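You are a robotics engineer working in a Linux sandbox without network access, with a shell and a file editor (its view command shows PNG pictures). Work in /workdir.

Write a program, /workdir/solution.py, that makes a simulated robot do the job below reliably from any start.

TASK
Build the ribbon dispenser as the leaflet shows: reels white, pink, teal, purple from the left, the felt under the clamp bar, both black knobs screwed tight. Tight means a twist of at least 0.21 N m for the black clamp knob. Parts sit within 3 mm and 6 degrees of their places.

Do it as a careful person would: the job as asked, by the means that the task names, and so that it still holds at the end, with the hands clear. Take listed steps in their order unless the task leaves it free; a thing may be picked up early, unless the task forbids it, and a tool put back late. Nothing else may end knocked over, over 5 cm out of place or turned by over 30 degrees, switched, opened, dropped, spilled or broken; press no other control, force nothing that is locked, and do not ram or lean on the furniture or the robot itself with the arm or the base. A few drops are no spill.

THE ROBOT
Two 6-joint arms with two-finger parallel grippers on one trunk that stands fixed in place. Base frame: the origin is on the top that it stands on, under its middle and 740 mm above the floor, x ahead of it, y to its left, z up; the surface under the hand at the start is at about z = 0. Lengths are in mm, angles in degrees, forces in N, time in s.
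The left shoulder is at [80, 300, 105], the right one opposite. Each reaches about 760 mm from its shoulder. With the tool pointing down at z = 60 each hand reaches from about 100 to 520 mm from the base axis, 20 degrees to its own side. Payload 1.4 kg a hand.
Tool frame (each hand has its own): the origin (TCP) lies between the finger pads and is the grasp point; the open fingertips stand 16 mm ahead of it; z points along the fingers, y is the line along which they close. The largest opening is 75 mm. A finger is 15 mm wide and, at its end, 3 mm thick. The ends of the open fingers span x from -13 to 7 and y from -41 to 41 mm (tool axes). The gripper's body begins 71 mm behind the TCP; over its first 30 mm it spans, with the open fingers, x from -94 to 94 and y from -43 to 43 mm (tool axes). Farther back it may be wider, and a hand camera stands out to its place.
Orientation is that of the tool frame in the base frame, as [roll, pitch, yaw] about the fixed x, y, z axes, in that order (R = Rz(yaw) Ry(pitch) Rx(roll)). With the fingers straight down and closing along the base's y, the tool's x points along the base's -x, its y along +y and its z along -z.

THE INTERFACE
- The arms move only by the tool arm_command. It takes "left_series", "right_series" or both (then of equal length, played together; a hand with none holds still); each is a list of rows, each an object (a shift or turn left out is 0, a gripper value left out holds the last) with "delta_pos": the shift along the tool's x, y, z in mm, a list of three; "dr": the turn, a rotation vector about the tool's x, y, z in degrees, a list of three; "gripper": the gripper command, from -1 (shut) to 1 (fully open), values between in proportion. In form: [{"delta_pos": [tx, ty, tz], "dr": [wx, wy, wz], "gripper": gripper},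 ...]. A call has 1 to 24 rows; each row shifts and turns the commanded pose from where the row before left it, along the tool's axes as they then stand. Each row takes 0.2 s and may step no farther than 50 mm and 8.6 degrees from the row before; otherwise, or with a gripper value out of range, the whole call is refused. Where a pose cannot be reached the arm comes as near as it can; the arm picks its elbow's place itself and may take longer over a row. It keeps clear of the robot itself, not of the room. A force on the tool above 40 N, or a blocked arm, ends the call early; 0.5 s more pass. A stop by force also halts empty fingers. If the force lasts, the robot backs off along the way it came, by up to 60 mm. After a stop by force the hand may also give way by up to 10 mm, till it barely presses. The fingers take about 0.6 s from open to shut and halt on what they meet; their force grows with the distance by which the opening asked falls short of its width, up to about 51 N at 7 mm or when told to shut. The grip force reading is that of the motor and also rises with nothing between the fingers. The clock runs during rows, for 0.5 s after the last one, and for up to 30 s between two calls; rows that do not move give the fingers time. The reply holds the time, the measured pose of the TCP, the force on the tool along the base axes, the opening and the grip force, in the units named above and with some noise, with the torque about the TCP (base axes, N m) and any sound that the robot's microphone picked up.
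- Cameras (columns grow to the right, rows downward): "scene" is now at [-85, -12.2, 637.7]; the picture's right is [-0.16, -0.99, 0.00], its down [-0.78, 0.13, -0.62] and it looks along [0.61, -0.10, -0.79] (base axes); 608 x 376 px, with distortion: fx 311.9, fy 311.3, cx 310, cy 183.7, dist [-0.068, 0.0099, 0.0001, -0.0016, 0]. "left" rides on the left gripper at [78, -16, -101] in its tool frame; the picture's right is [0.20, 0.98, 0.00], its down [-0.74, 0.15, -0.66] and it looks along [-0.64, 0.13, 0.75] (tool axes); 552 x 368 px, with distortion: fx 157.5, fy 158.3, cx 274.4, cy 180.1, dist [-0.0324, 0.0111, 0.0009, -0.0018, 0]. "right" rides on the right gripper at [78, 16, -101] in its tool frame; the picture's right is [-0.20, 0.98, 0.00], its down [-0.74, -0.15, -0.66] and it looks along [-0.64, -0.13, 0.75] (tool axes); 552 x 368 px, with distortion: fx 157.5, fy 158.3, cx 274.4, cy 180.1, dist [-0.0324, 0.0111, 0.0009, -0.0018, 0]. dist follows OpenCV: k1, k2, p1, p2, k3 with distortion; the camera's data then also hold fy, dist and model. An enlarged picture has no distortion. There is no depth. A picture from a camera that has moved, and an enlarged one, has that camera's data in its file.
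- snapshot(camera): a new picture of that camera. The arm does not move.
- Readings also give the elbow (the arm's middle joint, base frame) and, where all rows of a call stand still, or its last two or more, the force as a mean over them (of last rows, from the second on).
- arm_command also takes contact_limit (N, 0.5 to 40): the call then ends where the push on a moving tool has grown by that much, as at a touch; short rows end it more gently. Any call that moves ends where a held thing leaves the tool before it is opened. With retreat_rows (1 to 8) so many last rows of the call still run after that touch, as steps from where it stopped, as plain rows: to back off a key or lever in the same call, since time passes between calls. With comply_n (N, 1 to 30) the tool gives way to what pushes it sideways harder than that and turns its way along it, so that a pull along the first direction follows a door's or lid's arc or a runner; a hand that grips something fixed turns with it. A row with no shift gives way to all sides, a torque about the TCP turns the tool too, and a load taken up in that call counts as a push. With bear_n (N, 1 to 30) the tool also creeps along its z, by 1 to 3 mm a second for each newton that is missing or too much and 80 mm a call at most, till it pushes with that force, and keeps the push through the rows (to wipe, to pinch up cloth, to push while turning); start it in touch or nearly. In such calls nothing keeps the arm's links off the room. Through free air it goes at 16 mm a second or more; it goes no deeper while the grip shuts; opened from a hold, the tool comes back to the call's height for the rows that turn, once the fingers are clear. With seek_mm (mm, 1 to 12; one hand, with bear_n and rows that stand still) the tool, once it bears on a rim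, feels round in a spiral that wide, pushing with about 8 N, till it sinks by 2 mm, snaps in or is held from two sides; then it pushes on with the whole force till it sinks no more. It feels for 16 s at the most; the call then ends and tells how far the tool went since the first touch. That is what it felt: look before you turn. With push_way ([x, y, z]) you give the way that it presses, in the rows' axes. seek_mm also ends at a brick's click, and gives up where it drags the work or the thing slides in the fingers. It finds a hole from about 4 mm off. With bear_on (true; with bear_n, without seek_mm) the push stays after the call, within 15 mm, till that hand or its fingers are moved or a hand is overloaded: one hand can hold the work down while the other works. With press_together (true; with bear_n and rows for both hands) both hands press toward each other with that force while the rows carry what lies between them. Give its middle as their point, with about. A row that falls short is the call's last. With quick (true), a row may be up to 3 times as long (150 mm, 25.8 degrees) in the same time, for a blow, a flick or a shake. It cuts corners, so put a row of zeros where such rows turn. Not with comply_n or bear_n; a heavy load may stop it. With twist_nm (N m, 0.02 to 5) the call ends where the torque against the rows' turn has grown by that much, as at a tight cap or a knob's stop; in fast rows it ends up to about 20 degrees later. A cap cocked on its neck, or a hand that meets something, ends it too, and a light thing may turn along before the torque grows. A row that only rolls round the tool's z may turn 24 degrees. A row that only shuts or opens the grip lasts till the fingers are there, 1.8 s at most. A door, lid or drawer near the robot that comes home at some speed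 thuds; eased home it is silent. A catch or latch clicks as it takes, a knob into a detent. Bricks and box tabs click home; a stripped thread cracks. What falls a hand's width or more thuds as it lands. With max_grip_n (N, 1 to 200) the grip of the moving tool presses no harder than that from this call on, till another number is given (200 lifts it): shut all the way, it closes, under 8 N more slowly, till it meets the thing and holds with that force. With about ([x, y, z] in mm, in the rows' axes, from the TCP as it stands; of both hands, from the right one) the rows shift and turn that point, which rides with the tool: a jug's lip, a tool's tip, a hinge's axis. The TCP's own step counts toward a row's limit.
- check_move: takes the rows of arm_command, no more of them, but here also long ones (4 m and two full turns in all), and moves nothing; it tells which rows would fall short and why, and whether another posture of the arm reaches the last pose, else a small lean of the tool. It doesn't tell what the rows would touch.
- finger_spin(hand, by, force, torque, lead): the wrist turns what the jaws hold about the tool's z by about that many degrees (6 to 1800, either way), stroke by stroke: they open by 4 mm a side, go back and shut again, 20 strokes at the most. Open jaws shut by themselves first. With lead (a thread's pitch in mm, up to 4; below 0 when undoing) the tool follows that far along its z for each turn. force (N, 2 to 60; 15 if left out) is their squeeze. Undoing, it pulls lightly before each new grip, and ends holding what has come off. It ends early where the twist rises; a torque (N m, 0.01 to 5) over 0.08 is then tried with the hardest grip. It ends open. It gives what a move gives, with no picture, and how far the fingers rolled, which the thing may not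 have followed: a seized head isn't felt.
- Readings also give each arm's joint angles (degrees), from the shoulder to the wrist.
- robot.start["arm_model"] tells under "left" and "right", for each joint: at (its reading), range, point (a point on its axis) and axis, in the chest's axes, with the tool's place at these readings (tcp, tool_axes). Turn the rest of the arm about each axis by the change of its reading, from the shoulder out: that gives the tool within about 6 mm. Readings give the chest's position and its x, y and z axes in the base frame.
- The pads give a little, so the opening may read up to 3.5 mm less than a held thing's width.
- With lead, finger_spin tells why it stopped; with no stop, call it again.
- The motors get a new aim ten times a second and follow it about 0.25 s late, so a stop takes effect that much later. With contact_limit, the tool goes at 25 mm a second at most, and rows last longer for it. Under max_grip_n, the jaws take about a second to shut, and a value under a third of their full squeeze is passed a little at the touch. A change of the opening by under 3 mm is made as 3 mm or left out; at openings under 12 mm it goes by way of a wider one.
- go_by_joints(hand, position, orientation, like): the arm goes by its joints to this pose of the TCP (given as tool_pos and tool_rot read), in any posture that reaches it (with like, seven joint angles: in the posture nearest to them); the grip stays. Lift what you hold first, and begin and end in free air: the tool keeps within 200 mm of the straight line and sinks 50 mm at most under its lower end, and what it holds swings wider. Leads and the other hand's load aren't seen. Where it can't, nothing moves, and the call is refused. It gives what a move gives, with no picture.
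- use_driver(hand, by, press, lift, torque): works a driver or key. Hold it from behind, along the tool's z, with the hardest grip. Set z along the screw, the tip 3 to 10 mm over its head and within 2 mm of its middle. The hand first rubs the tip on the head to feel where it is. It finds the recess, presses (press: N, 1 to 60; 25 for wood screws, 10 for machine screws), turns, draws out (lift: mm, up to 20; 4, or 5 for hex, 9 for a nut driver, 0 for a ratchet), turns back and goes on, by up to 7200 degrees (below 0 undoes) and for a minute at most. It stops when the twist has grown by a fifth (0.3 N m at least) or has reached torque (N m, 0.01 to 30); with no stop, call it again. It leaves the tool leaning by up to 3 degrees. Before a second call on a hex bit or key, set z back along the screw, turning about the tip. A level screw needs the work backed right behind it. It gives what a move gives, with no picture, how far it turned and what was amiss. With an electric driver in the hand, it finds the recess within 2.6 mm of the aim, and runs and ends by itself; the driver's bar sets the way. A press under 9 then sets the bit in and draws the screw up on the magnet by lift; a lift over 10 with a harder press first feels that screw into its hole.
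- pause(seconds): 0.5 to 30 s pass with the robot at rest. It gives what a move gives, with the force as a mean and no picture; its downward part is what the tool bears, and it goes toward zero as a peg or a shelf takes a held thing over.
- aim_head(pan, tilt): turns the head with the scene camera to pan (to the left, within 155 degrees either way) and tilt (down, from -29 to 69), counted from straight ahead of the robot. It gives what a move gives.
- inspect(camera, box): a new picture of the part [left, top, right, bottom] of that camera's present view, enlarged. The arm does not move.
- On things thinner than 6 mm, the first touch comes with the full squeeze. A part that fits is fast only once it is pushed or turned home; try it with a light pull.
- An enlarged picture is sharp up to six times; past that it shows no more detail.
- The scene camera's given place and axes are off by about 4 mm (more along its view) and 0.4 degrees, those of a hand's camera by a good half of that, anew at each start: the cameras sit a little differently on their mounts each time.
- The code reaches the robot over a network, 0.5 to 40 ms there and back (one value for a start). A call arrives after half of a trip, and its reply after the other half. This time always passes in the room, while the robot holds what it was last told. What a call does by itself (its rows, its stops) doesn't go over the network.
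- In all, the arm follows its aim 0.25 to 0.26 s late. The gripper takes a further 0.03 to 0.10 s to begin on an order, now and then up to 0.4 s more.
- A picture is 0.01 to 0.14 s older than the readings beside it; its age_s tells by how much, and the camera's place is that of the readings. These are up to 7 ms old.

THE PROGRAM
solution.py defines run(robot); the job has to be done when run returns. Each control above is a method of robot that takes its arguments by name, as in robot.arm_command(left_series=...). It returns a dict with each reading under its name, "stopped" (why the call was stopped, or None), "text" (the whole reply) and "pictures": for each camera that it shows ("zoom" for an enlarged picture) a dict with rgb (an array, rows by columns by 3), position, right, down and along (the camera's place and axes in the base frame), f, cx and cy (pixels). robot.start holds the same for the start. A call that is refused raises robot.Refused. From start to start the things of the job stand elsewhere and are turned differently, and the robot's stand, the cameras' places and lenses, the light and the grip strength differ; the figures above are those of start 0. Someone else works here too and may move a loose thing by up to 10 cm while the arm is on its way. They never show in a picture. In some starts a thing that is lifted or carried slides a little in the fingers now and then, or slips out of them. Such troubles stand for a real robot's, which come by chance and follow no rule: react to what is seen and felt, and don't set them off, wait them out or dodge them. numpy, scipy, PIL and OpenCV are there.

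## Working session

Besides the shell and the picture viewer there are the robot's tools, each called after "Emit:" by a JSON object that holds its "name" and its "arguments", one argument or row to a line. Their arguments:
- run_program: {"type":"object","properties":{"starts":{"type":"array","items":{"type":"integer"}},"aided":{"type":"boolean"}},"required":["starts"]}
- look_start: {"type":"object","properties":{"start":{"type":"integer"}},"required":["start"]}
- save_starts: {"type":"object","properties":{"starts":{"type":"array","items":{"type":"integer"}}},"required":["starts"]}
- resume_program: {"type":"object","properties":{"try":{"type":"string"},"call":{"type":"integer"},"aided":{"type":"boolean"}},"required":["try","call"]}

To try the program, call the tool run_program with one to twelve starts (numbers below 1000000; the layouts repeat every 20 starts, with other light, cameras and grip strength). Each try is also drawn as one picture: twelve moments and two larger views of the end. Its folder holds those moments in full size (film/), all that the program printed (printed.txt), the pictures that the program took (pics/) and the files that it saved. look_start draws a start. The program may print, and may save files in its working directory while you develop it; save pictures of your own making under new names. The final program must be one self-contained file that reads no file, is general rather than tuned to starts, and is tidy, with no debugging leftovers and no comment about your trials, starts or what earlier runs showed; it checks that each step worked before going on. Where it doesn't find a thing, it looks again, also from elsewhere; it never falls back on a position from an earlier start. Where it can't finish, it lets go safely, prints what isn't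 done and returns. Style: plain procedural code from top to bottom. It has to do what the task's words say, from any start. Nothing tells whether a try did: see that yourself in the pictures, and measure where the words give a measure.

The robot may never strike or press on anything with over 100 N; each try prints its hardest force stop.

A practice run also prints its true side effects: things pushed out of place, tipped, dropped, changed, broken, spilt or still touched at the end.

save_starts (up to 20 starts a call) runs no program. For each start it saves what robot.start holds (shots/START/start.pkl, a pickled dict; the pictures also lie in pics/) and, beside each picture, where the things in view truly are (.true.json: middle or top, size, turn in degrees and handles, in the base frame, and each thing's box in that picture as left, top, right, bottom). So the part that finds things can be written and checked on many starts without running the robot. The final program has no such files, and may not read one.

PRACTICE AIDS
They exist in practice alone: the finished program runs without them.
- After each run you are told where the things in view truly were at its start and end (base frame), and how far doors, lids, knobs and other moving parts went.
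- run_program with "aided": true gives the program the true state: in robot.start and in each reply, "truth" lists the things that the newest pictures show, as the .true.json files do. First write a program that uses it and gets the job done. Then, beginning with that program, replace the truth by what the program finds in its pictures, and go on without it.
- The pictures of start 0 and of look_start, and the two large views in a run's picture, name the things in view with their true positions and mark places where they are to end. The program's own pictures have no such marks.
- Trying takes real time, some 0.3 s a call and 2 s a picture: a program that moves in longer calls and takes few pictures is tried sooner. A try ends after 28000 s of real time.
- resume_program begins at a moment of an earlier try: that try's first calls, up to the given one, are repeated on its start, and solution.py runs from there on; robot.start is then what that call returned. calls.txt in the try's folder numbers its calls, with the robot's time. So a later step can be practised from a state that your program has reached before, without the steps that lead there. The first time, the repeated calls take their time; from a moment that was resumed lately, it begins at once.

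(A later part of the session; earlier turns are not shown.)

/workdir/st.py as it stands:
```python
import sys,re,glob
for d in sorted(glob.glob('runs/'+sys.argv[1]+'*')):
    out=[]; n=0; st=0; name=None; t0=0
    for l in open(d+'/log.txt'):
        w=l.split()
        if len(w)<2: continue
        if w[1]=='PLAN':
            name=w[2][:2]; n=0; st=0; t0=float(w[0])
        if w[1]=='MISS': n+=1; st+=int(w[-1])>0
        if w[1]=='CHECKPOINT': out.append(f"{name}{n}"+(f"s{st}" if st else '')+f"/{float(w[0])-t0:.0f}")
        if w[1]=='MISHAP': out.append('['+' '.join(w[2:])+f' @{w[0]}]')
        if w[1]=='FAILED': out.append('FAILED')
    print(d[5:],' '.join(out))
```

Emit:
{"name": "run_program", "arguments": {
  "starts": [21,22,23,26,29,30,32,33,35,37]
}}

```text
start 21: the program ran to its end; ended at 609 s after 480 calls; force stops 0; side effects: trim cheek4 is still touched; picture: runs/025_start21/film.png
truly, at the start (base frame, mm): wooden upright middle [405.0, 322.0, 47.0], turned -93.0 degrees; wooden upright middle [403.0, 276.0, 47.0], turned -93.0 degrees; wooden upright middle [401.0, 230.0, 47.0], turned -93.0 degrees; wooden upright middle [398.0, 184.0, 47.0], turned -93.0 degrees; wooden upright middle [396.0, 138.0, 47.0], turned -93.0 degrees; white lace reel middle [379.0, -312.0, 34.0], turned 7.0 degrees; pink ribbon reel middle [291.0, -413.0, 34.0], turned 7.0 degrees; teal ribbon reel middle [390.0, -401.0, 34.0], turned 7.0 degrees; purple ribbon reel middle [280.0, -324.0, 34.0], turned 7.0 degrees; green felt strip middle [256.0, 237.0, 19.0], turned -93.0 degrees; silver clamp bar middle [311.0, 234.0, 20.0], turned -93.0 degrees; black clamp knob middle [172.0, -248.0, 7.0], turned 124.0 degrees; black clamp knob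 middle [360.0, -243.0, 15.0], turned -83.0 degrees; board of uprights middle [346.0, 232.0, 8.0], turned -93.0 degrees; board of reels middle [332.0, -338.0, 7.0], turned -83.0 degrees; small pink lace top middle [602.0, 277.0, 31.0], its own corners (two of the hem, then the upper outer ends) [[618.0, 350.0, 10.0], [666.0, 185.0, 2.0], [597.0, 252.0, 1.0], [583.0, 273.0, 1.0]], the middle of its top edge [662.0, 247.0, 2.0], 15% lying open
truly, at the end (base frame, mm): wooden upright middle [405.0, 322.0, 47.0], turned -93.0 degrees; wooden upright middle [403.0, 276.0, 47.0], turned -93.0 degrees; wooden upright middle [401.0, 230.0, 47.0], turned -93.0 degrees; wooden upright middle [398.0, 184.0, 47.0], turned -93.0 degrees; wooden upright middle [344.0, -147.0, 60.0], turned -90.0 degrees; white lace reel middle [379.0, -312.0, 34.0], turned 7.0 degrees; pink ribbon reel middle [291.0, -413.0, 34.0], turned 7.0 degrees; teal ribbon reel middle [390.0, -401.0, 34.0], turned 7.0 degrees; purple ribbon reel middle [280.0, -324.0, 34.0], turned 7.0 degrees; green felt strip middle [259.0, -59.0, 26.0], turned -90.0 degrees; silver clamp bar middle [259.0, -59.0, 33.0], turned -90.0 degrees; black clamp knob middle [259.0, -164.0, 43.0], turned 113.0 degrees; black clamp knob middle [260.0, 44.0, 43.0], turned -109.0 degrees; dispenser base middle [314.0, -60.0, 25.0], turned -90.0 degrees; board of reels middle [332.0, -338.0, 7.0], turned -83.0 degrees; dispenser leaflet middle [585.0, -60.0, 133.0], turned -90.0 degrees
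Not done: upright 2 does not go down

start 22: the program ran to its end; ended at 657 s after 614 calls; force stops 0; side effects: trim white is still touched; picture: runs/025_start22/film.png
truly, at the start (base frame, mm): wooden upright middle [326.0, 324.0, 47.0], turned -85.0 degrees; wooden upright middle [330.0, 278.0, 47.0], turned -85.0 degrees; wooden upright middle [334.0, 232.0, 47.0], turned -85.0 degrees; wooden upright middle [338.0, 186.0, 47.0], turned -85.0 degrees; wooden upright middle [342.0, 140.0, 47.0], turned -85.0 degrees; white lace reel middle [325.0, -325.0, 34.0], turned 0.0 degrees; teal ribbon reel middle [325.0, -415.0, 34.0], turned 0.0 degrees; purple ribbon reel middle [225.0, -325.0, 34.0], turned 0.0 degrees; green felt strip middle [190.0, 219.0, 19.0], turned -85.0 degrees; silver clamp bar middle [245.0, 224.0, 20.0], turned -85.0 degrees; black clamp knob middle [129.0, -247.0, 7.0], turned 57.0 degrees; black clamp knob middle [306.0, -246.0, 15.0], turned 47.0 degrees; board of uprights middle [279.0, 227.0, 8.0], turned -85.0 degrees; small pink lace top middle [552.0, 277.0, 31.0], its own corners (two of the hem, then the upper outer ends) [[568.0, 350.0, 10.0], [616.0, 185.0, 2.0], [547.0, 252.0, 1.0], [533.0, 273.0, 1.0]], the middle of its top edge [612.0, 247.0, 2.0], 15% lying open; board of reels middle [275.0, -345.0, 7.0], turned -90.0 degrees; green shorts middle [546.0, -388.0, 37.0], its own corners (two of the hem, then the upper outer ends) [[508.0, -364.0, 1.0], [527.0, -450.0, 2.0], [577.0, -412.0, 2.0], [592.0, -363.0, 1.0]], the middle of its top edge [638.0, -382.0, 6.0], 24% lying open
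truly, at the end (base frame, mm): wooden upright middle [294.0, 26.0, 51.0], turned -90.0 degrees; wooden upright middle [294.0, -17.0, 51.0], turned -90.0 degrees; wooden upright middle [294.0, -61.0, 51.0], turned -90.0 degrees; wooden upright middle [293.0, -104.0, 51.0], turned -90.0 degrees; wooden upright middle [294.0, -147.0, 51.0], turned -90.0 degrees; white lace reel middle [292.0, 4.0, 99.0], turned 66.0 degrees; teal ribbon reel middle [325.0, -415.0, 34.0], turned 0.0 degrees; purple ribbon reel middle [225.0, -325.0, 34.0], turned 0.0 degrees; green felt strip middle [209.0, -60.0, 26.0], turned -90.0 degrees; silver clamp bar middle [209.0, -60.0, 33.0], turned -90.0 degrees; black clamp knob middle [209.0, -164.0, 43.0], turned -12.0 degrees; black clamp knob middle [210.0, 44.0, 43.0], turned 19.0 degrees; dispenser base middle [264.0, -60.0, 25.0], turned -90.0 degrees; dispenser leaflet middle [529.0, -65.0, 133.0], turned -91.0 degrees; board of uprights middle [279.0, 227.0, 8.0], turned -85.0 degrees; board of reels middle [275.0, -345.0, 7.0], turned -90.0 degrees
Not done: the base is not where it was

start 23: the program ran to its end; ended at 157 s after 221 calls; force stops 0; side effects: trim felt is still touched; picture: runs/025_start23/film.png
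truly, at the start (base frame, mm): wooden upright middle [327.0, 237.0, 47.0], turned -86.0 degrees; wooden upright middle [330.0, 191.0, 47.0], turned -86.0 degrees; wooden upright middle [333.0, 145.0, 47.0], turned -86.0 degrees; wooden upright middle [336.0, 99.0, 47.0], turned -86.0 degrees; wooden upright middle [339.0, 53.0, 47.0], turned -86.0 degrees; white lace reel middle [325.0, -425.0, 34.0], turned 0.0 degrees; pink ribbon reel middle [225.0, -515.0, 34.0], turned 0.0 degrees; teal ribbon reel middle [325.0, -515.0, 34.0], turned 0.0 degrees; green felt strip middle [188.0, 136.0, 19.0], turned -86.0 degrees; silver clamp bar middle [243.0, 140.0, 20.0], turned -86.0 degrees; black clamp knob middle [292.0, -336.0, 15.0], turned -99.0 degrees; black clamp knob middle [350.0, -363.0, 15.0], turned -68.0 degrees; purple sock middle [546.0, 307.0, 19.0], its own corners (two of the hem, then the upper outer ends) [[492.0, 277.0, 3.0], [598.0, 326.0, 1.0], [564.0, 342.0, 2.0], [551.0, 343.0, 7.0]], the middle of its top edge [566.0, 320.0, 51.0], 38% lying open; dispenser leaflet middle [526.0, -148.0, 133.0], turned -87.0 degrees; purple sock middle [553.0, 377.0, 16.0], its own corners (two of the hem, then the upper outer ends) [[488.0, 361.0, 3.0], [571.0, 411.0, 9.0], [540.0, 426.0, 2.0], [585.0, 416.0, 19.0]], the middle of its top edge [586.0, 362.0, 15.0], 40% lying open; small pink lace top middle [552.0, 177.0, 31.0], its own corners (two of the hem, then the upper outer ends) [[568.0, 250.0, 10.0], [616.0, 85.0, 2.0], [547.0, 152.0, 1.0], [533.0, 173.0, 1.0]], the middle of its top edge [612.0, 147.0, 2.0], 15% lying open
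truly, at the end (base frame, mm): wooden upright middle [327.0, 237.0, 47.0], turned -86.0 degrees; wooden upright middle [330.0, 191.0, 47.0], turned -86.0 degrees; wooden upright middle [333.0, 145.0, 47.0], turned -86.0 degrees; wooden upright middle [336.0, 99.0, 47.0], turned -86.0 degrees; wooden upright middle [339.0, 53.0, 47.0], turned -86.0 degrees; white lace reel middle [325.0, -425.0, 34.0], turned 0.0 degrees; pink ribbon reel middle [225.0, -515.0, 34.0], turned 0.0 degrees; teal ribbon reel middle [325.0, -515.0, 34.0], turned 0.0 degrees; purple ribbon reel middle [225.0, -425.0, 34.0], turned 0.0 degrees; green felt strip middle [209.0, -116.0, 59.0], turned -90.0 degrees; silver clamp bar middle [243.0, 140.0, 20.0], turned -86.0 degrees; black clamp knob middle [292.0, -336.0, 15.0], turned -99.0 degrees; black clamp knob middle [350.0, -363.0, 15.0], turned -68.0 degrees; dispenser base middle [265.0, -160.0, 25.0], turned -90.0 degrees; board of reels middle [275.0, -445.0, 7.0], turned -90.0 degrees; board of uprights middle [278.0, 142.0, 8.0], turned -86.0 degrees
Not done: felt does not go in

start 26: the program ran to its end; ended at 884 s after 858 calls; force stops 0; side effects: none; picture: runs/025_start26/film.png
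truly, at the start (base frame, mm): wooden upright middle [389.0, 329.0, 47.0], turned -96.0 degrees; wooden upright middle [384.0, 284.0, 47.0], turned -96.0 degrees; wooden upright middle [380.0, 238.0, 47.0], turned -96.0 degrees; wooden upright middle [375.0, 192.0, 47.0], turned -96.0 degrees; wooden upright middle [370.0, 146.0, 47.0], turned -96.0 degrees; white lace reel middle [373.0, -309.0, 34.0], turned 0.0 degrees; pink ribbon reel middle [274.0, -399.0, 34.0], turned 0.0 degrees; teal ribbon reel middle [374.0, -399.0, 34.0], turned 0.0 degrees; purple ribbon reel middle [273.0, -309.0, 34.0], turned 0.0 degrees; green felt strip middle [235.0, 253.0, 19.0], turned -96.0 degrees; silver clamp bar middle [290.0, 247.0, 20.0], turned -96.0 degrees; black clamp knob middle [213.0, -254.0, 11.0], turned 29.0 degrees; black clamp knob middle [363.0, -239.0, 15.0], turned -90.0 degrees; board of uprights middle [325.0, 243.0, 8.0], turned -96.0 degrees; board of reels middle [323.0, -329.0, 7.0], turned -90.0 degrees; small pink lace top middle [602.0, 277.0, 31.0], its own corners (two of the hem, then the upper outer ends) [[618.0, 350.0, 10.0], [666.0, 185.0, 2.0], [597.0, 252.0, 1.0], [583.0, 273.0, 1.0]], the middle of its top edge [662.0, 247.0, 2.0], 15% lying open
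truly, at the end (base frame, mm): wooden upright middle [344.0, 27.0, 51.0], turned -90.0 degrees; wooden upright middle [344.0, -16.0, 51.0], turned -90.0 degrees; wooden upright middle [344.0, -60.0, 51.0], turned -90.0 degrees; wooden upright middle [344.0, -103.0, 51.0], turned -90.0 degrees; wooden upright middle [344.0, -147.0, 51.0], turned -90.0 degrees; white lace reel middle [343.0, 5.0, 71.0], turned 0.0 degrees; pink ribbon reel middle [343.0, -38.0, 71.0], turned 0.0 degrees; teal ribbon reel middle [343.0, -81.0, 72.0], turned -1.0 degrees; purple ribbon reel middle [344.0, -124.0, 72.0], turned 3.0 degrees; green felt strip middle [260.0, -59.0, 26.0], turned -90.0 degrees; silver clamp bar middle [260.0, -61.0, 33.0], turned -90.0 degrees; black clamp knob middle [260.0, -164.0, 43.0], turned -93.0 degrees; black clamp knob middle [260.0, 44.0, 43.0], turned -117.0 degrees; board of reels middle [323.0, -329.0, 7.0], turned -90.0 degrees; board of uprights middle [325.0, 243.0, 8.0], turned -96.0 degrees

start 29: the program ran to its end; ended at 308 s after 259 calls; force stops 0; side effects: none; picture: runs/025_start29/film.png
truly, at the start (base frame, mm): wooden upright middle [400.0, 272.0, 47.0], turned -88.0 degrees; wooden upright middle [401.0, 226.0, 47.0], turned -88.0 degrees; wooden upright middle [402.0, 180.0, 47.0], turned -88.0 degrees; wooden upright middle [403.0, 134.0, 47.0], turned -88.0 degrees; wooden upright middle [405.0, 88.0, 47.0], turned -88.0 degrees; white lace reel middle [379.0, -375.0, 34.0], turned -1.0 degrees; pink ribbon reel middle [278.0, -463.0, 34.0], turned -1.0 degrees; teal ribbon reel middle [378.0, -465.0, 34.0], turned -1.0 degrees; purple ribbon reel middle [279.0, -373.0, 34.0], turned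 -1.0 degrees; green felt strip middle [257.0, 176.0, 19.0], turned -88.0 degrees; silver clamp bar middle [312.0, 178.0, 20.0], turned -88.0 degrees; black clamp knob middle [290.0, -303.0, 15.0], turned -91.0 degrees; black clamp knob middle [431.0, -269.0, 13.0], turned 172.0 degrees; board of uprights middle [347.0, 179.0, 8.0], turned -88.0 degrees; board of reels middle [329.0, -394.0, 7.0], turned -91.0 degrees; small pink lace top middle [602.0, 227.0, 31.0], its own corners (two of the hem, then the upper outer ends) [[618.0, 300.0, 10.0], [666.0, 135.0, 2.0], [597.0, 202.0, 1.0], [583.0, 223.0, 1.0]], the middle of its top edge [662.0, 197.0, 2.0], 15% lying open
truly, at the end (base frame, mm): wooden upright middle [400.0, 272.0, 47.0], turned -88.0 degrees; wooden upright middle [401.0, 226.0, 47.0], turned -88.0 degrees; wooden upright middle [402.0, 180.0, 47.0], turned -88.0 degrees; wooden upright middle [403.0, 134.0, 47.0], turned -88.0 degrees; wooden upright middle [405.0, 88.0, 47.0], turned -88.0 degrees; white lace reel middle [379.0, -375.0, 34.0], turned -1.0 degrees; pink ribbon reel middle [278.0, -463.0, 34.0], turned -1.0 degrees; teal ribbon reel middle [378.0, -465.0, 34.0], turned -1.0 degrees; purple ribbon reel middle [279.0, -373.0, 34.0], turned -1.0 degrees; green felt strip middle [259.0, -109.0, 26.0], turned -90.0 degrees; silver clamp bar middle [260.0, -109.0, 33.0], turned -90.0 degrees; black clamp knob middle [260.0, -6.0, 43.0], turned -119.0 degrees; black clamp knob middle [431.0, -269.0, 13.0], turned 172.0 degrees; dispenser base middle [315.0, -110.0, 25.0], turned -90.0 degrees; dispenser leaflet middle [577.0, -116.0, 133.0], turned -90.0 degrees; board of uprights middle [347.0, 179.0, 8.0], turned -88.0 degrees
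Not done: the right arm was stopped on its way

start 30: the program ran to its end; ended at 171 s after 144 calls; force stops 0; side effects: trim felt is still touched; picture: runs/025_start30/film.png
truly, at the start (base frame, mm): wooden upright middle [403.0, 213.0, 47.0], turned -94.0 degrees; wooden upright middle [400.0, 167.0, 47.0], turned -94.0 degrees; wooden upright middle [396.0, 121.0, 47.0], turned -94.0 degrees; wooden upright middle [393.0, 75.0, 47.0], turned -94.0 degrees; wooden upright middle [389.0, 29.0, 47.0], turned -94.0 degrees; white lace reel middle [383.0, -429.0, 34.0], turned -4.0 degrees; pink ribbon reel middle [277.0, -512.0, 34.0], turned -4.0 degrees; teal ribbon reel middle [377.0, -519.0, 34.0], turned -4.0 degrees; purple ribbon reel middle [283.0, -422.0, 34.0], turned -4.0 degrees; green felt strip middle [252.0, 132.0, 19.0], turned -94.0 degrees; silver clamp bar middle [306.0, 128.0, 20.0], turned -94.0 degrees; black clamp knob middle [149.0, -349.0, 7.0], turned 105.0 degrees; black clamp knob middle [384.0, -370.0, 15.0], turned -134.0 degrees; board of reels middle [332.0, -446.0, 7.0], turned -94.0 degrees; board of uprights middle [341.0, 125.0, 8.0], turned -94.0 degrees; purple sock middle [596.0, 307.0, 19.0], its own corners (two of the hem, then the upper outer ends) [[542.0, 277.0, 3.0], [648.0, 326.0, 1.0], [614.0, 342.0, 2.0], [601.0, 343.0, 7.0]], the middle of its top edge [616.0, 320.0, 51.0], 38% lying open
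truly, at the end (base frame, mm): white lace reel middle [383.0, -429.0, 34.0], turned -4.0 degrees; pink ribbon reel middle [277.0, -512.0, 34.0], turned -4.0 degrees; teal ribbon reel middle [377.0, -519.0, 34.0], turned -4.0 degrees; purple ribbon reel middle [283.0, -422.0, 34.0], turned -4.0 degrees; green felt strip middle [261.0, -122.0, 46.0], turned -90.0 degrees; silver clamp bar middle [306.0, 128.0, 20.0], turned -94.0 degrees; black clamp knob middle [149.0, -349.0, 7.0], turned 105.0 degrees; black clamp knob middle [384.0, -370.0, 15.0], turned -134.0 degrees; dispenser base middle [314.0, -160.0, 25.0], turned -90.0 degrees; board of uprights middle [341.0, 125.0, 8.0], turned -94.0 degrees; board of reels middle [332.0, -446.0, 7.0], turned -94.0 degrees; dispenser leaflet middle [583.0, -148.0, 133.0], turned -90.0 degrees; small pink lace top middle [602.0, 177.0, 31.0], its own corners (two of the hem, then the upper outer ends) [[618.0, 250.0, 10.0], [666.0, 85.0, 2.0], [597.0, 152.0, 1.0], [583.0, 173.0, 1.0]], the middle of its top edge [662.0, 147.0, 2.0], 15% lying open
Not done: felt met something

start 32: the program ran to its end; ended at 843 s after 742 calls; force stops 0; side effects: none; picture: runs/025_start32/film.png
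truly, at the start (base frame, mm): wooden upright middle [394.0, 378.0, 47.0], turned -91.0 degrees; wooden upright middle [393.0, 332.0, 47.0], turned -91.0 degrees; wooden upright middle [392.0, 286.0, 47.0], turned -91.0 degrees; wooden upright middle [390.0, 240.0, 47.0], turned -91.0 degrees; wooden upright middle [389.0, 194.0, 47.0], turned -91.0 degrees; white lace reel middle [375.0, -275.0, 34.0], turned 0.0 degrees; pink ribbon reel middle [275.0, -365.0, 34.0], turned 0.0 degrees; teal ribbon reel middle [375.0, -365.0, 34.0], turned 0.0 degrees; purple ribbon reel middle [275.0, -275.0, 34.0], turned 0.0 degrees; green felt strip middle [247.0, 290.0, 19.0], turned -91.0 degrees; silver clamp bar middle [302.0, 288.0, 20.0], turned -91.0 degrees; black clamp knob middle [182.0, -233.0, 7.0], turned -85.0 degrees; black clamp knob middle [357.0, -164.0, 12.0], turned 170.0 degrees; board of uprights middle [337.0, 287.0, 8.0], turned -91.0 degrees; board of reels middle [325.0, -295.0, 7.0], turned -90.0 degrees; small pink lace top middle [602.0, 327.0, 31.0], its own corners (two of the hem, then the upper outer ends) [[618.0, 400.0, 10.0], [666.0, 235.0, 2.0], [597.0, 302.0, 1.0], [583.0, 323.0, 1.0]], the middle of its top edge [662.0, 297.0, 2.0], 15% lying open
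truly, at the end (base frame, mm): wooden upright middle [344.0, 77.0, 51.0], turned -90.0 degrees; wooden upright middle [344.0, 34.0, 51.0], turned -90.0 degrees; wooden upright middle [343.0, -10.0, 51.0], turned -90.0 degrees; wooden upright middle [343.0, -53.0, 51.0], turned -90.0 degrees; wooden upright middle [343.0, -98.0, 51.0], turned -90.0 degrees; white lace reel middle [344.0, 55.0, 71.0], turned -180.0 degrees; pink ribbon reel middle [343.0, 12.0, 71.0], turned 0.0 degrees; teal ribbon reel middle [343.0, -31.0, 71.0], turned 0.0 degrees; purple ribbon reel middle [344.0, -75.0, 72.0], turned -4.0 degrees; green felt strip middle [260.0, -10.0, 26.0], turned -90.0 degrees; silver clamp bar middle [259.0, -10.0, 33.0], turned -90.0 degrees; black clamp knob middle [260.0, -114.0, 43.0], turned -94.0 degrees; black clamp knob middle [260.0, 94.0, 43.0], turned 39.0 degrees; board of reels middle [325.0, -295.0, 7.0], turned -90.0 degrees; board of uprights middle [336.0, 287.0, 8.0], turned -91.0 degrees

start 33: the program ran to its end; ended at 142 s after 118 calls; force stops 0; side effects: trim felt is still touched; picture: runs/025_start33/film.png
truly, at the start (base frame, mm): wooden upright middle [383.0, 322.0, 47.0], turned -85.0 degrees; wooden upright middle [387.0, 276.0, 47.0], turned -85.0 degrees; wooden upright middle [391.0, 231.0, 47.0], turned -85.0 degrees; wooden upright middle [395.0, 185.0, 47.0], turned -85.0 degrees; wooden upright middle [399.0, 139.0, 47.0], turned -85.0 degrees; white lace reel middle [378.0, -334.0, 34.0], turned -2.0 degrees; pink ribbon reel middle [275.0, -421.0, 34.0], turned -2.0 degrees; teal ribbon reel middle [375.0, -424.0, 34.0], turned -2.0 degrees; purple ribbon reel middle [278.0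, -331.0, 34.0], turned -2.0 degrees; green felt strip middle [247.0, 217.0, 19.0], turned -85.0 degrees; silver clamp bar middle [301.0, 222.0, 20.0], turned -85.0 degrees; black clamp knob middle [240.0, -257.0, 15.0], turned 155.0 degrees; black clamp knob middle [383.0, -272.0, 15.0], turned -154.0 degrees; board of uprights middle [336.0, 226.0, 8.0], turned -85.0 degrees; board of reels middle [327.0, -353.0, 7.0], turned -92.0 degrees; small pink lace top middle [602.0, 277.0, 31.0], its own corners (two of the hem, then the upper outer ends) [[618.0, 350.0, 10.0], [666.0, 185.0, 2.0], [597.0, 252.0, 1.0], [583.0, 273.0, 1.0]], the middle of its top edge [662.0, 247.0, 2.0], 15% lying open
truly, at the end (base frame, mm): wooden upright middle [383.0, 322.0, 47.0], turned -85.0 degrees; wooden upright middle [387.0, 276.0, 47.0], turned -85.0 degrees; wooden upright middle [391.0, 231.0, 47.0], turned -85.0 degrees; wooden upright middle [395.0, 185.0, 47.0], turned -85.0 degrees; wooden upright middle [399.0, 139.0, 47.0], turned -85.0 degrees; white lace reel middle [378.0, -334.0, 34.0], turned -2.0 degrees; pink ribbon reel middle [275.0, -421.0, 34.0], turned -2.0 degrees; teal ribbon reel middle [375.0, -424.0, 34.0], turned -2.0 degrees; purple ribbon reel middle [278.0, -331.0, 34.0], turned -2.0 degrees; green felt strip middle [260.0, -62.0, 220.0], turned -92.0 degrees; silver clamp bar middle [301.0, 222.0, 20.0], turned -85.0 degrees; black clamp knob middle [240.0, -257.0, 15.0], turned 155.0 degrees; black clamp knob middle [383.0, -272.0, 15.0], turned -154.0 degrees; dispenser base middle [314.0, -60.0, 25.0], turned -90.0 degrees; board of reels middle [327.0, -353.0, 7.0], turned -92.0 degrees; dispenser leaflet middle [582.0, -60.0, 133.0],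 turned -89.0 degrees
Not done: felt does not go down

start 35: the program ran to its end; ended at 420 s after 337 calls; force stops 0; side effects: none; picture: runs/025_start35/film.png
truly, at the start (base frame, mm): wooden upright middle [387.0, 319.0, 47.0], turned -88.0 degrees; wooden upright middle [388.0, 273.0, 47.0], turned -88.0 degrees; wooden upright middle [390.0, 227.0, 47.0], turned -88.0 degrees; wooden upright middle [391.0, 181.0, 47.0], turned -88.0 degrees; wooden upright middle [393.0, 135.0, 47.0], turned -88.0 degrees; white lace reel middle [378.0, -324.0, 34.0], turned -3.0 degrees; pink ribbon reel middle [273.0, -407.0, 34.0], turned -3.0 degrees; teal ribbon reel middle [373.0, -413.0, 34.0], turned -3.0 degrees; purple ribbon reel middle [278.0, -318.0, 34.0], turned -3.0 degrees; green felt strip middle [245.0, 222.0, 19.0], turned -88.0 degrees; silver clamp bar middle [300.0, 224.0, 20.0], turned -88.0 degrees; black clamp knob middle [268.0, -247.0, 15.0], turned 15.0 degrees; black clamp knob middle [438.0, -250.0, 13.0], turned 22.0 degrees; board of uprights middle [335.0, 225.0, 8.0], turned -88.0 degrees; board of reels middle [327.0, -341.0, 7.0], turned -93.0 degrees; small pink lace top middle [602.0, 277.0, 31.0], its own corners (two of the hem, then the upper outer ends) [[618.0, 350.0, 10.0], [666.0, 185.0, 2.0], [597.0, 252.0, 1.0], [583.0, 273.0, 1.0]], the middle of its top edge [662.0, 247.0, 2.0], 15% lying open
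truly, at the end (base frame, mm): wooden upright middle [387.0, 319.0, 47.0], turned -88.0 degrees; wooden upright middle [388.0, 273.0, 47.0], turned -88.0 degrees; wooden upright middle [390.0, 227.0, 47.0], turned -88.0 degrees; wooden upright middle [391.0, 181.0, 47.0], turned -88.0 degrees; wooden upright middle [393.0, 135.0, 47.0], turned -88.0 degrees; white lace reel middle [378.0, -324.0, 34.0], turned -3.0 degrees; pink ribbon reel middle [273.0, -407.0, 34.0], turned -3.0 degrees; teal ribbon reel middle [373.0, -413.0, 34.0], turned -3.0 degrees; purple ribbon reel middle [278.0, -318.0, 34.0], turned -3.0 degrees; green felt strip middle [260.0, -60.0, 26.0], turned -90.0 degrees; silver clamp bar middle [260.0, -60.0, 33.0], turned -90.0 degrees; black clamp knob middle [260.0, 44.0, 43.0], turned -13.0 degrees; black clamp knob middle [438.0, -250.0, 13.0], turned 22.0 degrees; board of reels middle [327.0, -341.0, 7.0], turned -93.0 degrees; board of uprights middle [335.0, 225.0, 8.0], turned -88.0 degrees
Not done: knob 2 could not be put in

start 37: the program ran to its end; ended at 802 s after 737 calls; force stops 0; side effects: none; picture: runs/025_start37/film.png
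truly, at the start (base frame, mm): wooden upright middle [380.0, 427.0, 47.0], turned -84.0 degrees; wooden upright middle [385.0, 382.0, 47.0], turned -84.0 degrees; wooden upright middle [390.0, 336.0, 47.0], turned -84.0 degrees; wooden upright middle [395.0, 290.0, 47.0], turned -84.0 degrees; wooden upright middle [400.0, 244.0, 47.0], turned -84.0 degrees; white lace reel middle [375.0, -225.0, 34.0], turned 0.0 degrees; pink ribbon reel middle [275.0, -315.0, 34.0], turned 0.0 degrees; teal ribbon reel middle [375.0, -315.0, 34.0], turned 0.0 degrees; purple ribbon reel middle [275.0, -225.0, 34.0], turned 0.0 degrees; green felt strip middle [246.0, 320.0, 19.0], turned -84.0 degrees; silver clamp bar middle [301.0, 326.0, 20.0], turned -84.0 degrees; black clamp knob middle [190.0, -217.0, 7.0], turned 11.0 degrees; black clamp knob middle [364.0, -125.0, 15.0], turned -78.0 degrees; board of uprights middle [336.0, 330.0, 8.0], turned -84.0 degrees; board of reels middle [325.0, -245.0, 7.0], turned -90.0 degrees; green shorts middle [596.0, -288.0, 37.0], its own corners (two of the hem, then the upper outer ends) [[558.0, -264.0, 1.0], [577.0, -350.0, 2.0], [627.0, -312.0, 2.0], [642.0, -263.0, 1.0]], the middle of its top edge [688.0, -282.0, 6.0], 24% lying open
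truly, at the end (base frame, mm): wooden upright middle [344.0, 126.0, 51.0], turned -90.0 degrees; wooden upright middle [344.0, 83.0, 51.0], turned -90.0 degrees; wooden upright middle [344.0, 40.0, 51.0], turned -90.0 degrees; wooden upright middle [344.0, -3.0, 51.0], turned -90.0 degrees; wooden upright middle [344.0, -47.0, 51.0], turned -90.0 degrees; white lace reel middle [344.0, 105.0, 71.0], turned -179.0 degrees; pink ribbon reel middle [344.0, 62.0, 71.0], turned -1.0 degrees; teal ribbon reel middle [343.0, 19.0, 71.0], turned -1.0 degrees; purple ribbon reel middle [344.0, -25.0, 72.0], turned 18.0 degrees; green felt strip middle [260.0, 40.0, 26.0], turned -90.0 degrees; silver clamp bar middle [260.0, 40.0, 33.0], turned -90.0 degrees; black clamp knob middle [260.0, -64.0, 43.0], turned -16.0 degrees; black clamp knob middle [260.0, 144.0, 43.0], turned -109.0 degrees; board of uprights middle [336.0, 330.0, 8.0], turned -84.0 degrees; board of reels middle [325.0, -245.0, 7.0], turned -90.0 degrees
```

```bash
cd /workdir && python3 st.py 025
```

```text
025_start21 fe10/52 ba8s1/35 kn7/192 kn4/179 [upright 2 does not go down @608.3] FAILED
025_start22 fe12/61 ba12/37 kn4/186 kn10/190 up9/36 up7/26 up6/24 up6/26 up7/28 [the base is not where it was @656.6] FAILED
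025_start23 [felt does not go in @157.3] FAILED
025_start26 fe12s1/57 ba11s1/39 kn48s17/245 kn20s9/217 up17s1/46 up9/33 up8/31 up7/27 up7/29 wh8/37 pi8/35 te10/39 pu8/32
025_start29 fe6/45 ba9/32 kn14s4/197 [the right arm was stopped on its way @296.9] FAILED
025_start30 [felt met something @170.7] FAILED
025_start32 fe9s1/54 ba11/36 kn4/197 kn15s4/191 up12s1/38 up10/32 up6/26 up6/29 up5/25 wh11/44 pi12s1/44 te21s9/76 pu9/35
025_start33 [felt does not go down @141.8] FAILED
025_start35 fe10/48 ba9/31 kn6/215 [the right arm was stopped on its way @326.6] [the right arm was stopped on its way @354.4] [the right arm was stopped on its way @381.9] [the right arm was stopped on its way @409.7] FAILED
025_start37 fe16s3/64 ba6/31 kn6/189 kn5/184 up6/34 up6/28 up7/30 up18s1/42 up7/27 wh9/44 pi10/40 te9/38 pu9/34
```

```bash
cd /workdir && echo == 21; grep -E "PLAN|MISS|GRIP|HELD" runs/025_start21/log.txt | awk '/PLAN upright/{f=1} f' | cut -c1-100 | head -22; echo == 33;  grep -E "PLAN|MISS|GRIP|HELD|SPOT (base|felt)|mount" runs/025_start33/log.txt | cut -c1-120 | head -24
```

```text
== 21
 470.0 PLAN upright 2 -1.9 left tilt 40 pick [  0.89 -40.     2.36] seat 0
 486.5 GRIP upright 2 [-0.45 -0.95 -0.55 -0.03  0.14  0.04]
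 488.8 HELD upright 2 [ 0.53 -0.56  0.17 -0.35 -1.96 -0.29]
 493.2 MISS [12.07  1.07  1.35 -1.36 -1.32  1.34] 17.3 hover 0
 495.3 MISS [3.75 1.45 3.05 0.15 0.46 0.6 ] 5.4 hover 0
 496.5 MISS [-1.3  -0.47 -5.14  0.27  0.81  0.03] 1.9 hover 0
 497.9 MISS [-0.79 -0.54 -0.52 -0.07  0.13 -0.24] 1.1 hover 0
 498.9 MISS [-0.81 -0.05  2.69 -0.11  0.19 -0.11] 1.2 hover 0
 500.0 MISS [-0.16 -0.23  0.25  0.09 -0.2  -0.12] 0.5 hover 0
 501.4 MISS [-0.5   0.54  3.21 -0.02 -0.15 -0.08] 3.3 dip 0
 502.6 MISS [-0.61  0.06  3.23 -0.11 -0.02  0.16] 3.2 dip 0
 504.2 MISS [-0.45 -0.44  1.61 -0.03  0.06  0.08] 0.8 hover 0
 505.7 MISS [-0.21 -0.67  3.26 -0.25  0.01  0.08] 3.3 dip 1
 506.7 MISS [-0.1  -0.59  3.36 -0.11 -0.16  0.08] 3.4 dip 1
 508.4 MISS [-0.34 -0.17  7.62 -0.11 -0.06  0.04] 0.5 hover 0
 509.6 MISS [-0.54  0.18 -4.84  0.51  0.21  0.05] 0.8 hover 0
 510.8 MISS [-0.7   0.35 -0.98  0.21  0.17  0.06] 1.0 hover 0
 511.8 MISS [-0.27 -0.46 -0.69 -0.12  0.02  0.05] 0.8 hover 0
 513.1 MISS [-0.11 -0.88  3.4  -0.34 -0.04  0.04] 3.4 dip 2
 514.1 MISS [ 0.23 -1.14  3.45 -0.57 -0.28 -0.47] 3.6 dip 2
 515.8 MISS [-0.31 -1.75  6.3  -0.35 -0.18 -0.29] 3.2 hover 0
 517.0 MISS [-0.82 -0.2  -3.41  0.21 -0.18  0.18] 1.2 hover 0
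== 33
   2.5 mount left {'left finger -1': np.float64(0.9807309121398317), 'left finger 1': np.float64(0.9677377243414097)} [ 
   5.2 mount right {'right finger -1': np.float64(1.0), 'right finger 1': np.float64(0.9678410230161489)} [ 1.4  -3.31 -
  11.7 SPOT base 0.95 [307.1  -55.05   1.54   0.01  -0.     0.47]
  11.7 SPOT felt 0.77 [237.18 221.8   15.99  -0.02  -0.     5.58]
  11.7 PLAN felt -0.0 left tilt 5 pick [ 3.7  -4.08 84.36] seat 0
  40.8 GRIP felt [ 0.75 -0.06  0.19  0.43 -0.01  0.12]
  44.9 HELD felt [-0.05 -0.79  0.89  0.02 -0.45  0.22]
  48.7 MISS [ 2.25 -2.3   2.12  0.69  0.03  0.43] 3.4 hover 0
  50.8 MISS [-0.28  0.84 -6.21  1.03  0.23  0.25] 1.0 hover 0
  52.3 MISS [-0.64  0.86 -1.4   0.25 -0.09  0.04] 1.0 hover 0
  53.8 MISS [-0.01 -0.38  2.65 -0.16 -0.19 -0.17] 2.9 dip 0
  55.0 MISS [-0.   -0.48  0.84 -0.24 -0.17 -0.18] 1.3 dip 0
  56.5 MISS [-0.14 -0.27 17.48 -0.33 -0.22 -0.08] 0.0 lower 0
  57.9 MISS [-0.24  0.07 12.16  0.06 -0.07  0.02] 1.6 lower 0
  59.4 MISS [ 0.06 -0.46  9.41 -1.08 -0.08  0.05] 3.3 lower 0
  60.7 MISS [-0.08 -0.58  6.64 -2.56  0.42  0.15] 6.3 lower 0
  62.0 MISS [ 0.02 -0.63  6.49 -2.45  0.51  0.21] 6.2 lower 0
  66.1 MISS [-0.14 -0.62  6.72 -2.67  0.54  0.1 ] 8.8 lower 1
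  70.0 MISS [-0.32 -0.53  6.92 -2.71  0.27  0.12] 6.2 lower 2
  73.8 MISS [ 0.13 -0.36  8.01 -2.61  0.35 -0.12] 6.2 lower 3
  77.7 MISS [ 0.48 -0.1   9.14 -2.31  0.39 -0.08] 7.1 lower 4
  81.5 MISS [ 0.21 -0.76 11.56 -2.24  0.28 -0.02] 7.1 lower 5
  85.4 MISS [-0.41  0.01 14.86 -2.04  0.5   0.05] 8.4 lower 6
  89.5 MISS [ 0.4  -0.69 20.45 -2.2   0.55 -0.33] 9.3 lower 7
```

```bash
cd /workdir && for s in 23 30; do echo == $s;  grep -E "PLAN|MISS|GRIP|HELD|SPOT (base|felt)|travel|mount" runs/025_start$s/log.txt | cut -c1-110 | head -22; done
```

```text
== 23
   2.6 mount left {'left finger -1': np.float64(1.0), 'left finger 1': np.float64(1.0)} [ 0.85 -1.33  2.89  0.
   5.3 mount right {'right finger -1': np.float64(0.979861226356061), 'right finger 1': np.float64(0.962507333
   6.7 travel left z 151 150 clear 30.0 room 11.4
   9.6 travel right z 152 150 clear 30.0 room 11.4
  12.3 SPOT base 0.69 [ 257.35 -120.17    2.04   -0.04    0.     -0.  ]
  12.3 SPOT felt 0.77 [182.09 132.74  15.98  -0.02  -0.01   3.49]
  12.3 PLAN felt -0.0 left tilt 5 pick [ 3.78 -4.04 86.45] seat 0
  12.3 travel left z 149 76 clear 22.6 room 8.0
  53.2 GRIP felt [-0.85 -1.49 -0.06  0.41 -0.02 -0.02]
  57.6 HELD felt [ 0.32  0.12  0.66  0.02 -0.47  0.72]
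  57.6 travel left z 89 89 clear 22.5 room 10.3
  61.3 MISS [-6.25  0.45 17.58 -0.44 -2.98 -0.86] 8.7 hover 0
  63.9 MISS [-2.25 -0.99  2.86  0.23 -0.38  0.1 ] 2.7 hover 0
  65.2 MISS [-0.76 -1.04  2.19  0.18 -0.07  0.23] 1.3 hover 0
  66.5 MISS [ 0.54  0.09 -1.    0.29  0.35 -0.13] 0.9 hover 0
  68.0 MISS [ 0.49 -0.12  1.42  2.97  0.14 -0.13] 6.8 dip 0
  69.4 MISS [ 0.4  -0.11  3.11  1.3  -0.71 -0.17] 5.5 dip 0
  71.1 MISS [ 0.11  1.31 -2.23  4.85  0.54 -0.2 ] 1.9 hover 0
  72.5 MISS [-0.25 -0.07 -4.34  1.06  0.12 -0.14] 0.6 hover 0
  73.8 MISS [ 0.17  0.65 -0.01  0.1   0.15  0.03] 0.7 hover 0
  75.5 MISS [ 0.38  1.2   4.86 -0.37  0.01  0.  ] 5.5 dip 1
  77.0 MISS [ 0.37  1.22  4.67 -0.2  -0.01 -0.  ] 5.0 dip 1
== 30
   2.6 mount left {'left finger -1': np.float64(1.0), 'left finger 1': np.float64(1.0)} [-0.33  0.18  0.05 -0.
   4.4 mount right {'right finger -1': np.float64(0.9814610277893081), 'right finger 1': np.float64(0.96532995
   5.8 travel left z 151 150 clear 30.0 room 11.5
   8.4 travel right z 150 150 clear 30.0 room 11.3
  11.1 SPOT base 0.67 [ 306.23 -118.92   -1.77    0.02    0.1     0.41]
  11.1 SPOT felt 0.67 [250.96 129.65   0.01  -0.04   0.01 176.08]
  11.1 PLAN felt -0.0 left tilt 5 pick [ 4.08 -3.85 93.86] seat 0
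  11.1 travel left z 149 60 clear 30.0 room 11.6
  52.3 GRIP felt [-0.13 -0.06  0.89  0.47  0.04 -0.01]
  56.1 HELD felt [ 0.05 -0.07  1.33 -0.12 -0.78 -0.35]
  56.1 travel left z 87 87 clear 20.2 room 5.7
  59.9 MISS [-10.32   0.21  24.15   1.76  -2.04   0.38] 12.3 hover 0
  62.8 MISS [-3.47 -1.48  1.44  0.91  0.1  -0.09] 4.0 hover 0
  64.3 MISS [-1.83  0.9  -0.22  0.78  0.04 -0.48] 3.0 hover 0
  65.5 MISS [-0.34  0.49  1.34  0.2   0.19 -0.29] 1.0 hover 0
  67.4 MISS [ 0.48 -0.56  2.04 -0.23 -0.27  0.01] 2.5 dip 0
  68.7 MISS [ 0.54 -0.62  2.   -0.3  -0.44  0.06] 2.5 dip 0
  70.6 MISS [ 0.41 -0.19  5.8  -0.2  -0.27  0.07] 0.6 hover 0
  72.1 MISS [-0.5  -0.05  2.88 -0.32 -0.12 -0.45] 1.5 hover 0
  73.4 MISS [-0.05  0.25  0.62  0.04  0.   -0.04] 0.3 hover 0
  75.1 MISS [ 0.41 -0.68  1.96  0.04 -0.11 -0.07] 2.0 dip 1
  76.4 MISS [ 0.47 -0.77  1.96 -0.08 -0.27 -0.01] 2.1 dip 1
```

```bash
cd /workdir && echo == 21; grep -E "PLAN|MISS|GRIP|HELD" runs/025_start21/log.txt | awk '/PLAN upright/{f=1} f' | cut -c1-100 | tail -52 | head -40; grep -E "send" runs/025_start21/log.txt | tail -28 | head -8 | cut -c1-170;  grep "mount" runs/025_start21/log.txt | cut -c100-
```

```text
== 21
 470.0 PLAN upright 2 -1.9 left tilt 40 pick [  0.89 -40.     2.36] seat 0
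 486.5 GRIP upright 2 [-0.45 -0.95 -0.55 -0.03  0.14  0.04]
 488.8 HELD upright 2 [ 0.53 -0.56  0.17 -0.35 -1.96 -0.29]
 493.2 MISS [12.07  1.07  1.35 -1.36 -1.32  1.34] 17.3 hover 0
 495.3 MISS [3.75 1.45 3.05 0.15 0.46 0.6 ] 5.4 hover 0
 496.5 MISS [-1.3  -0.47 -5.14  0.27  0.81  0.03] 1.9 hover 0
 497.9 MISS [-0.79 -0.54 -0.52 -0.07  0.13 -0.24] 1.1 hover 0
 498.9 MISS [-0.81 -0.05  2.69 -0.11  0.19 -0.11] 1.2 hover 0
 500.0 MISS [-0.16 -0.23  0.25  0.09 -0.2  -0.12] 0.5 hover 0
 501.4 MISS [-0.5   0.54  3.21 -0.02 -0.15 -0.08] 3.3 dip 0
 502.6 MISS [-0.61  0.06  3.23 -0.11 -0.02  0.16] 3.2 dip 0
 504.2 MISS [-0.45 -0.44  1.61 -0.03  0.06  0.08] 0.8 hover 0
 505.7 MISS [-0.21 -0.67  3.26 -0.25  0.01  0.08] 3.3 dip 1
 506.7 MISS [-0.1  -0.59  3.36 -0.11 -0.16  0.08] 3.4 dip 1
 508.4 MISS [-0.34 -0.17  7.62 -0.11 -0.06  0.04] 0.5 hover 0
 509.6 MISS [-0.54  0.18 -4.84  0.51  0.21  0.05] 0.8 hover 0
 510.8 MISS [-0.7   0.35 -0.98  0.21  0.17  0.06] 1.0 hover 0
 511.8 MISS [-0.27 -0.46 -0.69 -0.12  0.02  0.05] 0.8 hover 0
 513.1 MISS [-0.11 -0.88  3.4  -0.34 -0.04  0.04] 3.4 dip 2
 514.1 MISS [ 0.23 -1.14  3.45 -0.57 -0.28 -0.47] 3.6 dip 2
 515.8 MISS [-0.31 -1.75  6.3  -0.35 -0.18 -0.29] 3.2 hover 0
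 517.0 MISS [-0.82 -0.2  -3.41  0.21 -0.18  0.18] 1.2 hover 0
 518.2 MISS [ 0.73 -2.12  0.92 -0.49 -0.57  0.28] 3.8 hover 0
 519.2 MISS [ 0.27  0.96 -1.02  0.06 -0.74  0.21] 1.8 hover 0
 520.4 MISS [ 0.1  -0.03  2.26 -0.3  -0.3  -0.12] 0.1 hover 0
 521.9 MISS [ 0.73 -0.48  1.3  -0.34 -0.09 -0.26] 1.3 dip 3
 523.2 MISS [ 1.67 -0.23  8.84 -0.6  -0.42  0.  ] 0.0 lower 0
 527.0 MISS [ 2.91 -0.46  8.5  -0.62 -1.19  0.31] 6.5 lower 1
 530.9 MISS [ 3.5  -0.43  8.47 -0.55 -1.66  0.42] 5.7 lower 2
 534.6 MISS [ 3.69 -0.44  8.45 -0.52 -1.9   0.11] 6.0 lower 3
 538.7 MISS [ 3.15 -0.4   8.18 -0.57 -2.47  0.36] 6.0 lower 4
 542.3 MISS [ 3.04 -0.47  8.25 -0.49 -2.68  0.18] 5.7 lower 5
 546.0 MISS [ 3.24 -0.36  8.28 -0.37 -2.84 -0.27] 6.1 lower 6
 549.7 MISS [ 3.29 -0.39  8.23 -0.52 -2.95 -0.13] 6.0 lower 7
 553.4 MISS [ 3.39 -0.39  8.28 -0.63 -3.11 -0.17] 5.9 lower 8
 557.0 MISS [ 3.39 -0.39  8.27 -0.41 -3.07 -0.16] 6.1 lower 9
 560.6 MISS [ 3.52 -0.41  8.21 -0.43 -3.34  0.04] 6.0 lower 10
 564.3 MISS [ 3.65 -0.4   8.26 -0.49 -3.38 -0.1 ] 5.9 lower 11
 567.9 MISS [ 3.78 -0.33  8.27 -0.29 -3.36 -0.2 ] 6.0 lower 12
 571.6 MISS [ 3.8  -0.48  8.22 -0.61 -3.51  0.15] 6.0 lower 13
 518.2 send left 1 at [ 364.01 -152.25   93.81] lag [-2.71 -0.64  2.76 -0.4  -0.22 -1.11] F [5.2, -14.2, 2.8] w 11.2  ["left joints allow a turn about the tool's z of: [2
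 519.2 send left 1 at [ 361.25 -151.13   91.52] lag [-0.8  -0.64  3.3  -0.53  0.16 -1.09] F [5.3, -11.6, 2.1] w 11.2  ["left joints allow a turn about the tool's z of: [2
 520.4 send left 1 at [ 364.4  -150.25   93.68] lag [-1.84 -1.67  1.84 -0.37 -0.   -1.  ] F [-6.8, 15.0, -5.4] w 11.2  ["left joints allow a turn about the tool's z of: [
 521.9 send left 3 at [ 363.57 -152.02   86.28] lag [-2.2  -0.96 -0.09 -0.14 -0.1  -0.85] F [2.1, -6.0, 2.9] w 11.2  ["left joints allow a turn about the tool's z of: [20
 523.2 send left 2 at [ 363.18 -151.8    85.86] lag [-2.65 -0.98 -6.91  0.43  0.19 -0.9 ] F [2.0, -6.0, 4.9] w 11.2  ["left joints allow a turn about the tool's z of: [20
 527.0 send left 15 at [ 363.91 -151.51   85.36] lag [-4.03 -1.33 -5.88  0.34  0.69 -1.17] F [-2.2, 4.4, 0.4] w 11.2  ["left joints allow a turn about the tool's z of: [2
 530.9 send left 15 at [ 363.27 -152.08   86.  ] lag [-4.79 -1.16 -6.7   0.26  0.99 -1.38] F [-3.0, 5.5, -0.6] w 11.2  ["left joints allow a turn about the tool's z of: [
 534.6 send left 14 at [ 363.97 -151.8    86.13] lag [-6.2  -1.26 -7.41  0.34  1.09 -1.23] F [0.9, -4.9, 3.1] w 11.2  ["left joints allow a turn about the tool's z of: [2
0)} [-0.09 -3.02  1.03  0.04  0.01  0.02]
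51 4.37 0.03 0.04 0.04]
 grew by the amount 
e grew by the amount
```

```bash
cd /workdir && echo == 22; awk '/PLAN white/{f=1} f' runs/025_start22/log.txt | grep -E "PLAN|MISS|GRIP|HELD|fit|shot" | cut -c1-330 | tail -9; echo == 29;  awk '/CHECKPOINT knob/{f=1} f' runs/025_start29/log.txt | grep -vE "guess|shot" | cut -c1-330 | head -12; echo == 35;  awk '/CHECKPOINT knob/{f=1} f' runs/025_start35/log.txt | grep -vE "guess|shot" | cut -c1-330 | head -10
```

```text
== 22
 653.4 MISS [-0.49  0.03  1.13  0.34 -0.27 -0.11] 1.2 dip 0
 655.1 fit {'base': 0.6, 'felt': 0.0, 'bar': 1.0, 'knob 1': 0.33, 'knob 2': 0.0, 'upright 1': 0.92, 'upright 2': 0.9, 'upright 3': 0.84, 'upright 4': 0.9, 'upright 5': 0.44, 'white': 0.96} right: [-1.02 -0.64  1.4   0.16  0.2   0.38] +-[0.25 0.18 0.28 0.13 0.23 0.06] white: [ 0.05 -0.04 -0.05  0.01  0.    0.01] +-[0.53 0.17 0.44
 655.1    shot 216
 655.1 MISS [ 2.12 -2.19 30.13  0.42  0.12  0.1 ] 0.0 lower 0
 656.6 fit {'base': 0.48, 'felt': 0.0, 'bar': 1.0, 'knob 1': 0.53, 'knob 2': 0.0, 'upright 1': 0.91, 'upright 2': 0.91, 'upright 3': 0.8, 'upright 4': 0.91, 'upright 5': 0.94, 'white': 0.95} right: [-0.32 -0.46  0.24 -0.07  0.24 -0.02] +-[0.22 0.16 0.25 0.11 0.22 0.05] white: [ 0.04 -0.03 -0.02  0.    0.    0.01] +-[0.52 0.16 0.
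 656.6    shot 217
 656.6    shot 218
 656.6    shot 219
 656.6    shot 220
== 29
 286.4 CHECKPOINT knob1
 286.4 PLAN knob 2 -4.8 right tilt 32 pick [  0.52  10.34 121.66] seat -60
 286.4 travel right z 99 99 clear 28.8 room -54.2
 291.9 send right 23 at [324.41 -93.84 101.01] lag [ 115.04 -175.83  -28.77    7.92   -4.05   74.86] F [1.9, 4.1, 0.6] w 45.0  ['right hand out of reach, approached as far as the arm can: row 9 (row 9: joint 6 at its end (1 is at the shoulder); short by 4.0 mm and 1.0 degrees)', "right joints allow a turn about the tool's z of: 
 291.9 travel right z 101 99 clear 28.4 room -58.2
 294.5 send right 17 at [324.41 -94.24 101.01] lag [ 115.04 -175.43  -28.77    8.13   -3.97   74.67] F [3.3, 4.1, 1.8] w 45.0  ['right hand out of reach, approached as far as the arm can: row 4 (row 4: joint 6 at its end (1 is at the shoulder); short by 20.0 mm and 7.0 degrees)', "right joints allow a turn about the tool's z of:
 294.5 travel right z 101 99 clear 28.4 room -58.4
 296.9 send right 17 at [324.11 -94.14 100.7 ] lag [ 115.34 -175.53  -28.47    8.13   -3.97   74.57] F [1.3, 1.1, 0.4] w 45.0  ['right hand out of reach, approached as far as the arm can: row 4 (row 4: joint 6 at its end (1 is at the shoulder); short by 19.0 mm and 7.0 degrees)', "right joints allow a turn about the tool's z of:
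 296.9 MISHAP the right arm was stopped on its way
 297.8 grip right 45.0 -> 45.0 0.0 F [1.3, 0.7, 0.0] 
 298.7 send right 2 at [323.9  -95.7  138.62] lag [ 0.19  1.45  2.3   0.02 -0.26  0.02] F [-0.7, -0.5, -2.1] w 45.0  ["right joints allow a turn about the tool's z of: [250.0, 0.0]"]
 298.7 travel right z 139 150 clear 30.0 room -52.3
== 35
 305.6 CHECKPOINT knob1
 305.6 PLAN knob 2 -9.4 right tilt 32 pick [  -0.     25.2  -143.26] seat -40
 305.6 travel left z 84 150 clear 17.3 room 9.3
 312.6 send left 21 at [120.25 487.09 149.13] lag [14.73  2.96  0.77  0.21 -0.38 -1.19] F [0.2, -1.2, -0.8] w 42.0  ["left joints allow a turn about the tool's z of: [90.0, -170.0]"]
 312.6 travel right z 150 92 clear 18.5 room -1.7
 319.8 send right 36 at [ 343.37 -308.74  106.04] lag [ 86.79  67.94 -30.    -6.2   41.77  45.97] F [3.1, 0.7, 1.3] w 43.5  ["right joints allow a turn about the tool's z of: [210.0, -30.0]"]
 321.7 send right 36 at [ 423.31 -244.57   91.74] lag [  6.59   4.04 -14.5   -3.23  26.01   3.75] F [5.0, 3.0, 0.9] w 43.5  ['right hand out of reach, approached as far as the arm can: row 7 (row 7: joint 6 at its end (1 is at the shoulder); short by 8.0 mm and 4.0 degrees)', "right joints allow a turn about the tool's z of: [24
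 321.7 travel right z 92 77 clear 29.7 room -1.7
 324.5 send right 15 at [ 422.61 -240.05   86.09] lag [ 6.19 -0.86 -8.5  -6.64 44.21  2.92] F [-2.0, -0.8, -0.5] w 43.5  ['right hand out of reach, approached as far as the arm can: row 8 (row 8: joint 6 at its end (1 is at the shoulder); short by 4.0 mm and 7.0 degrees)', "right joints allow a turn about the tool's z of: [240.0
 324.5 travel right z 107 107 clear 24.5 room -1.7
```

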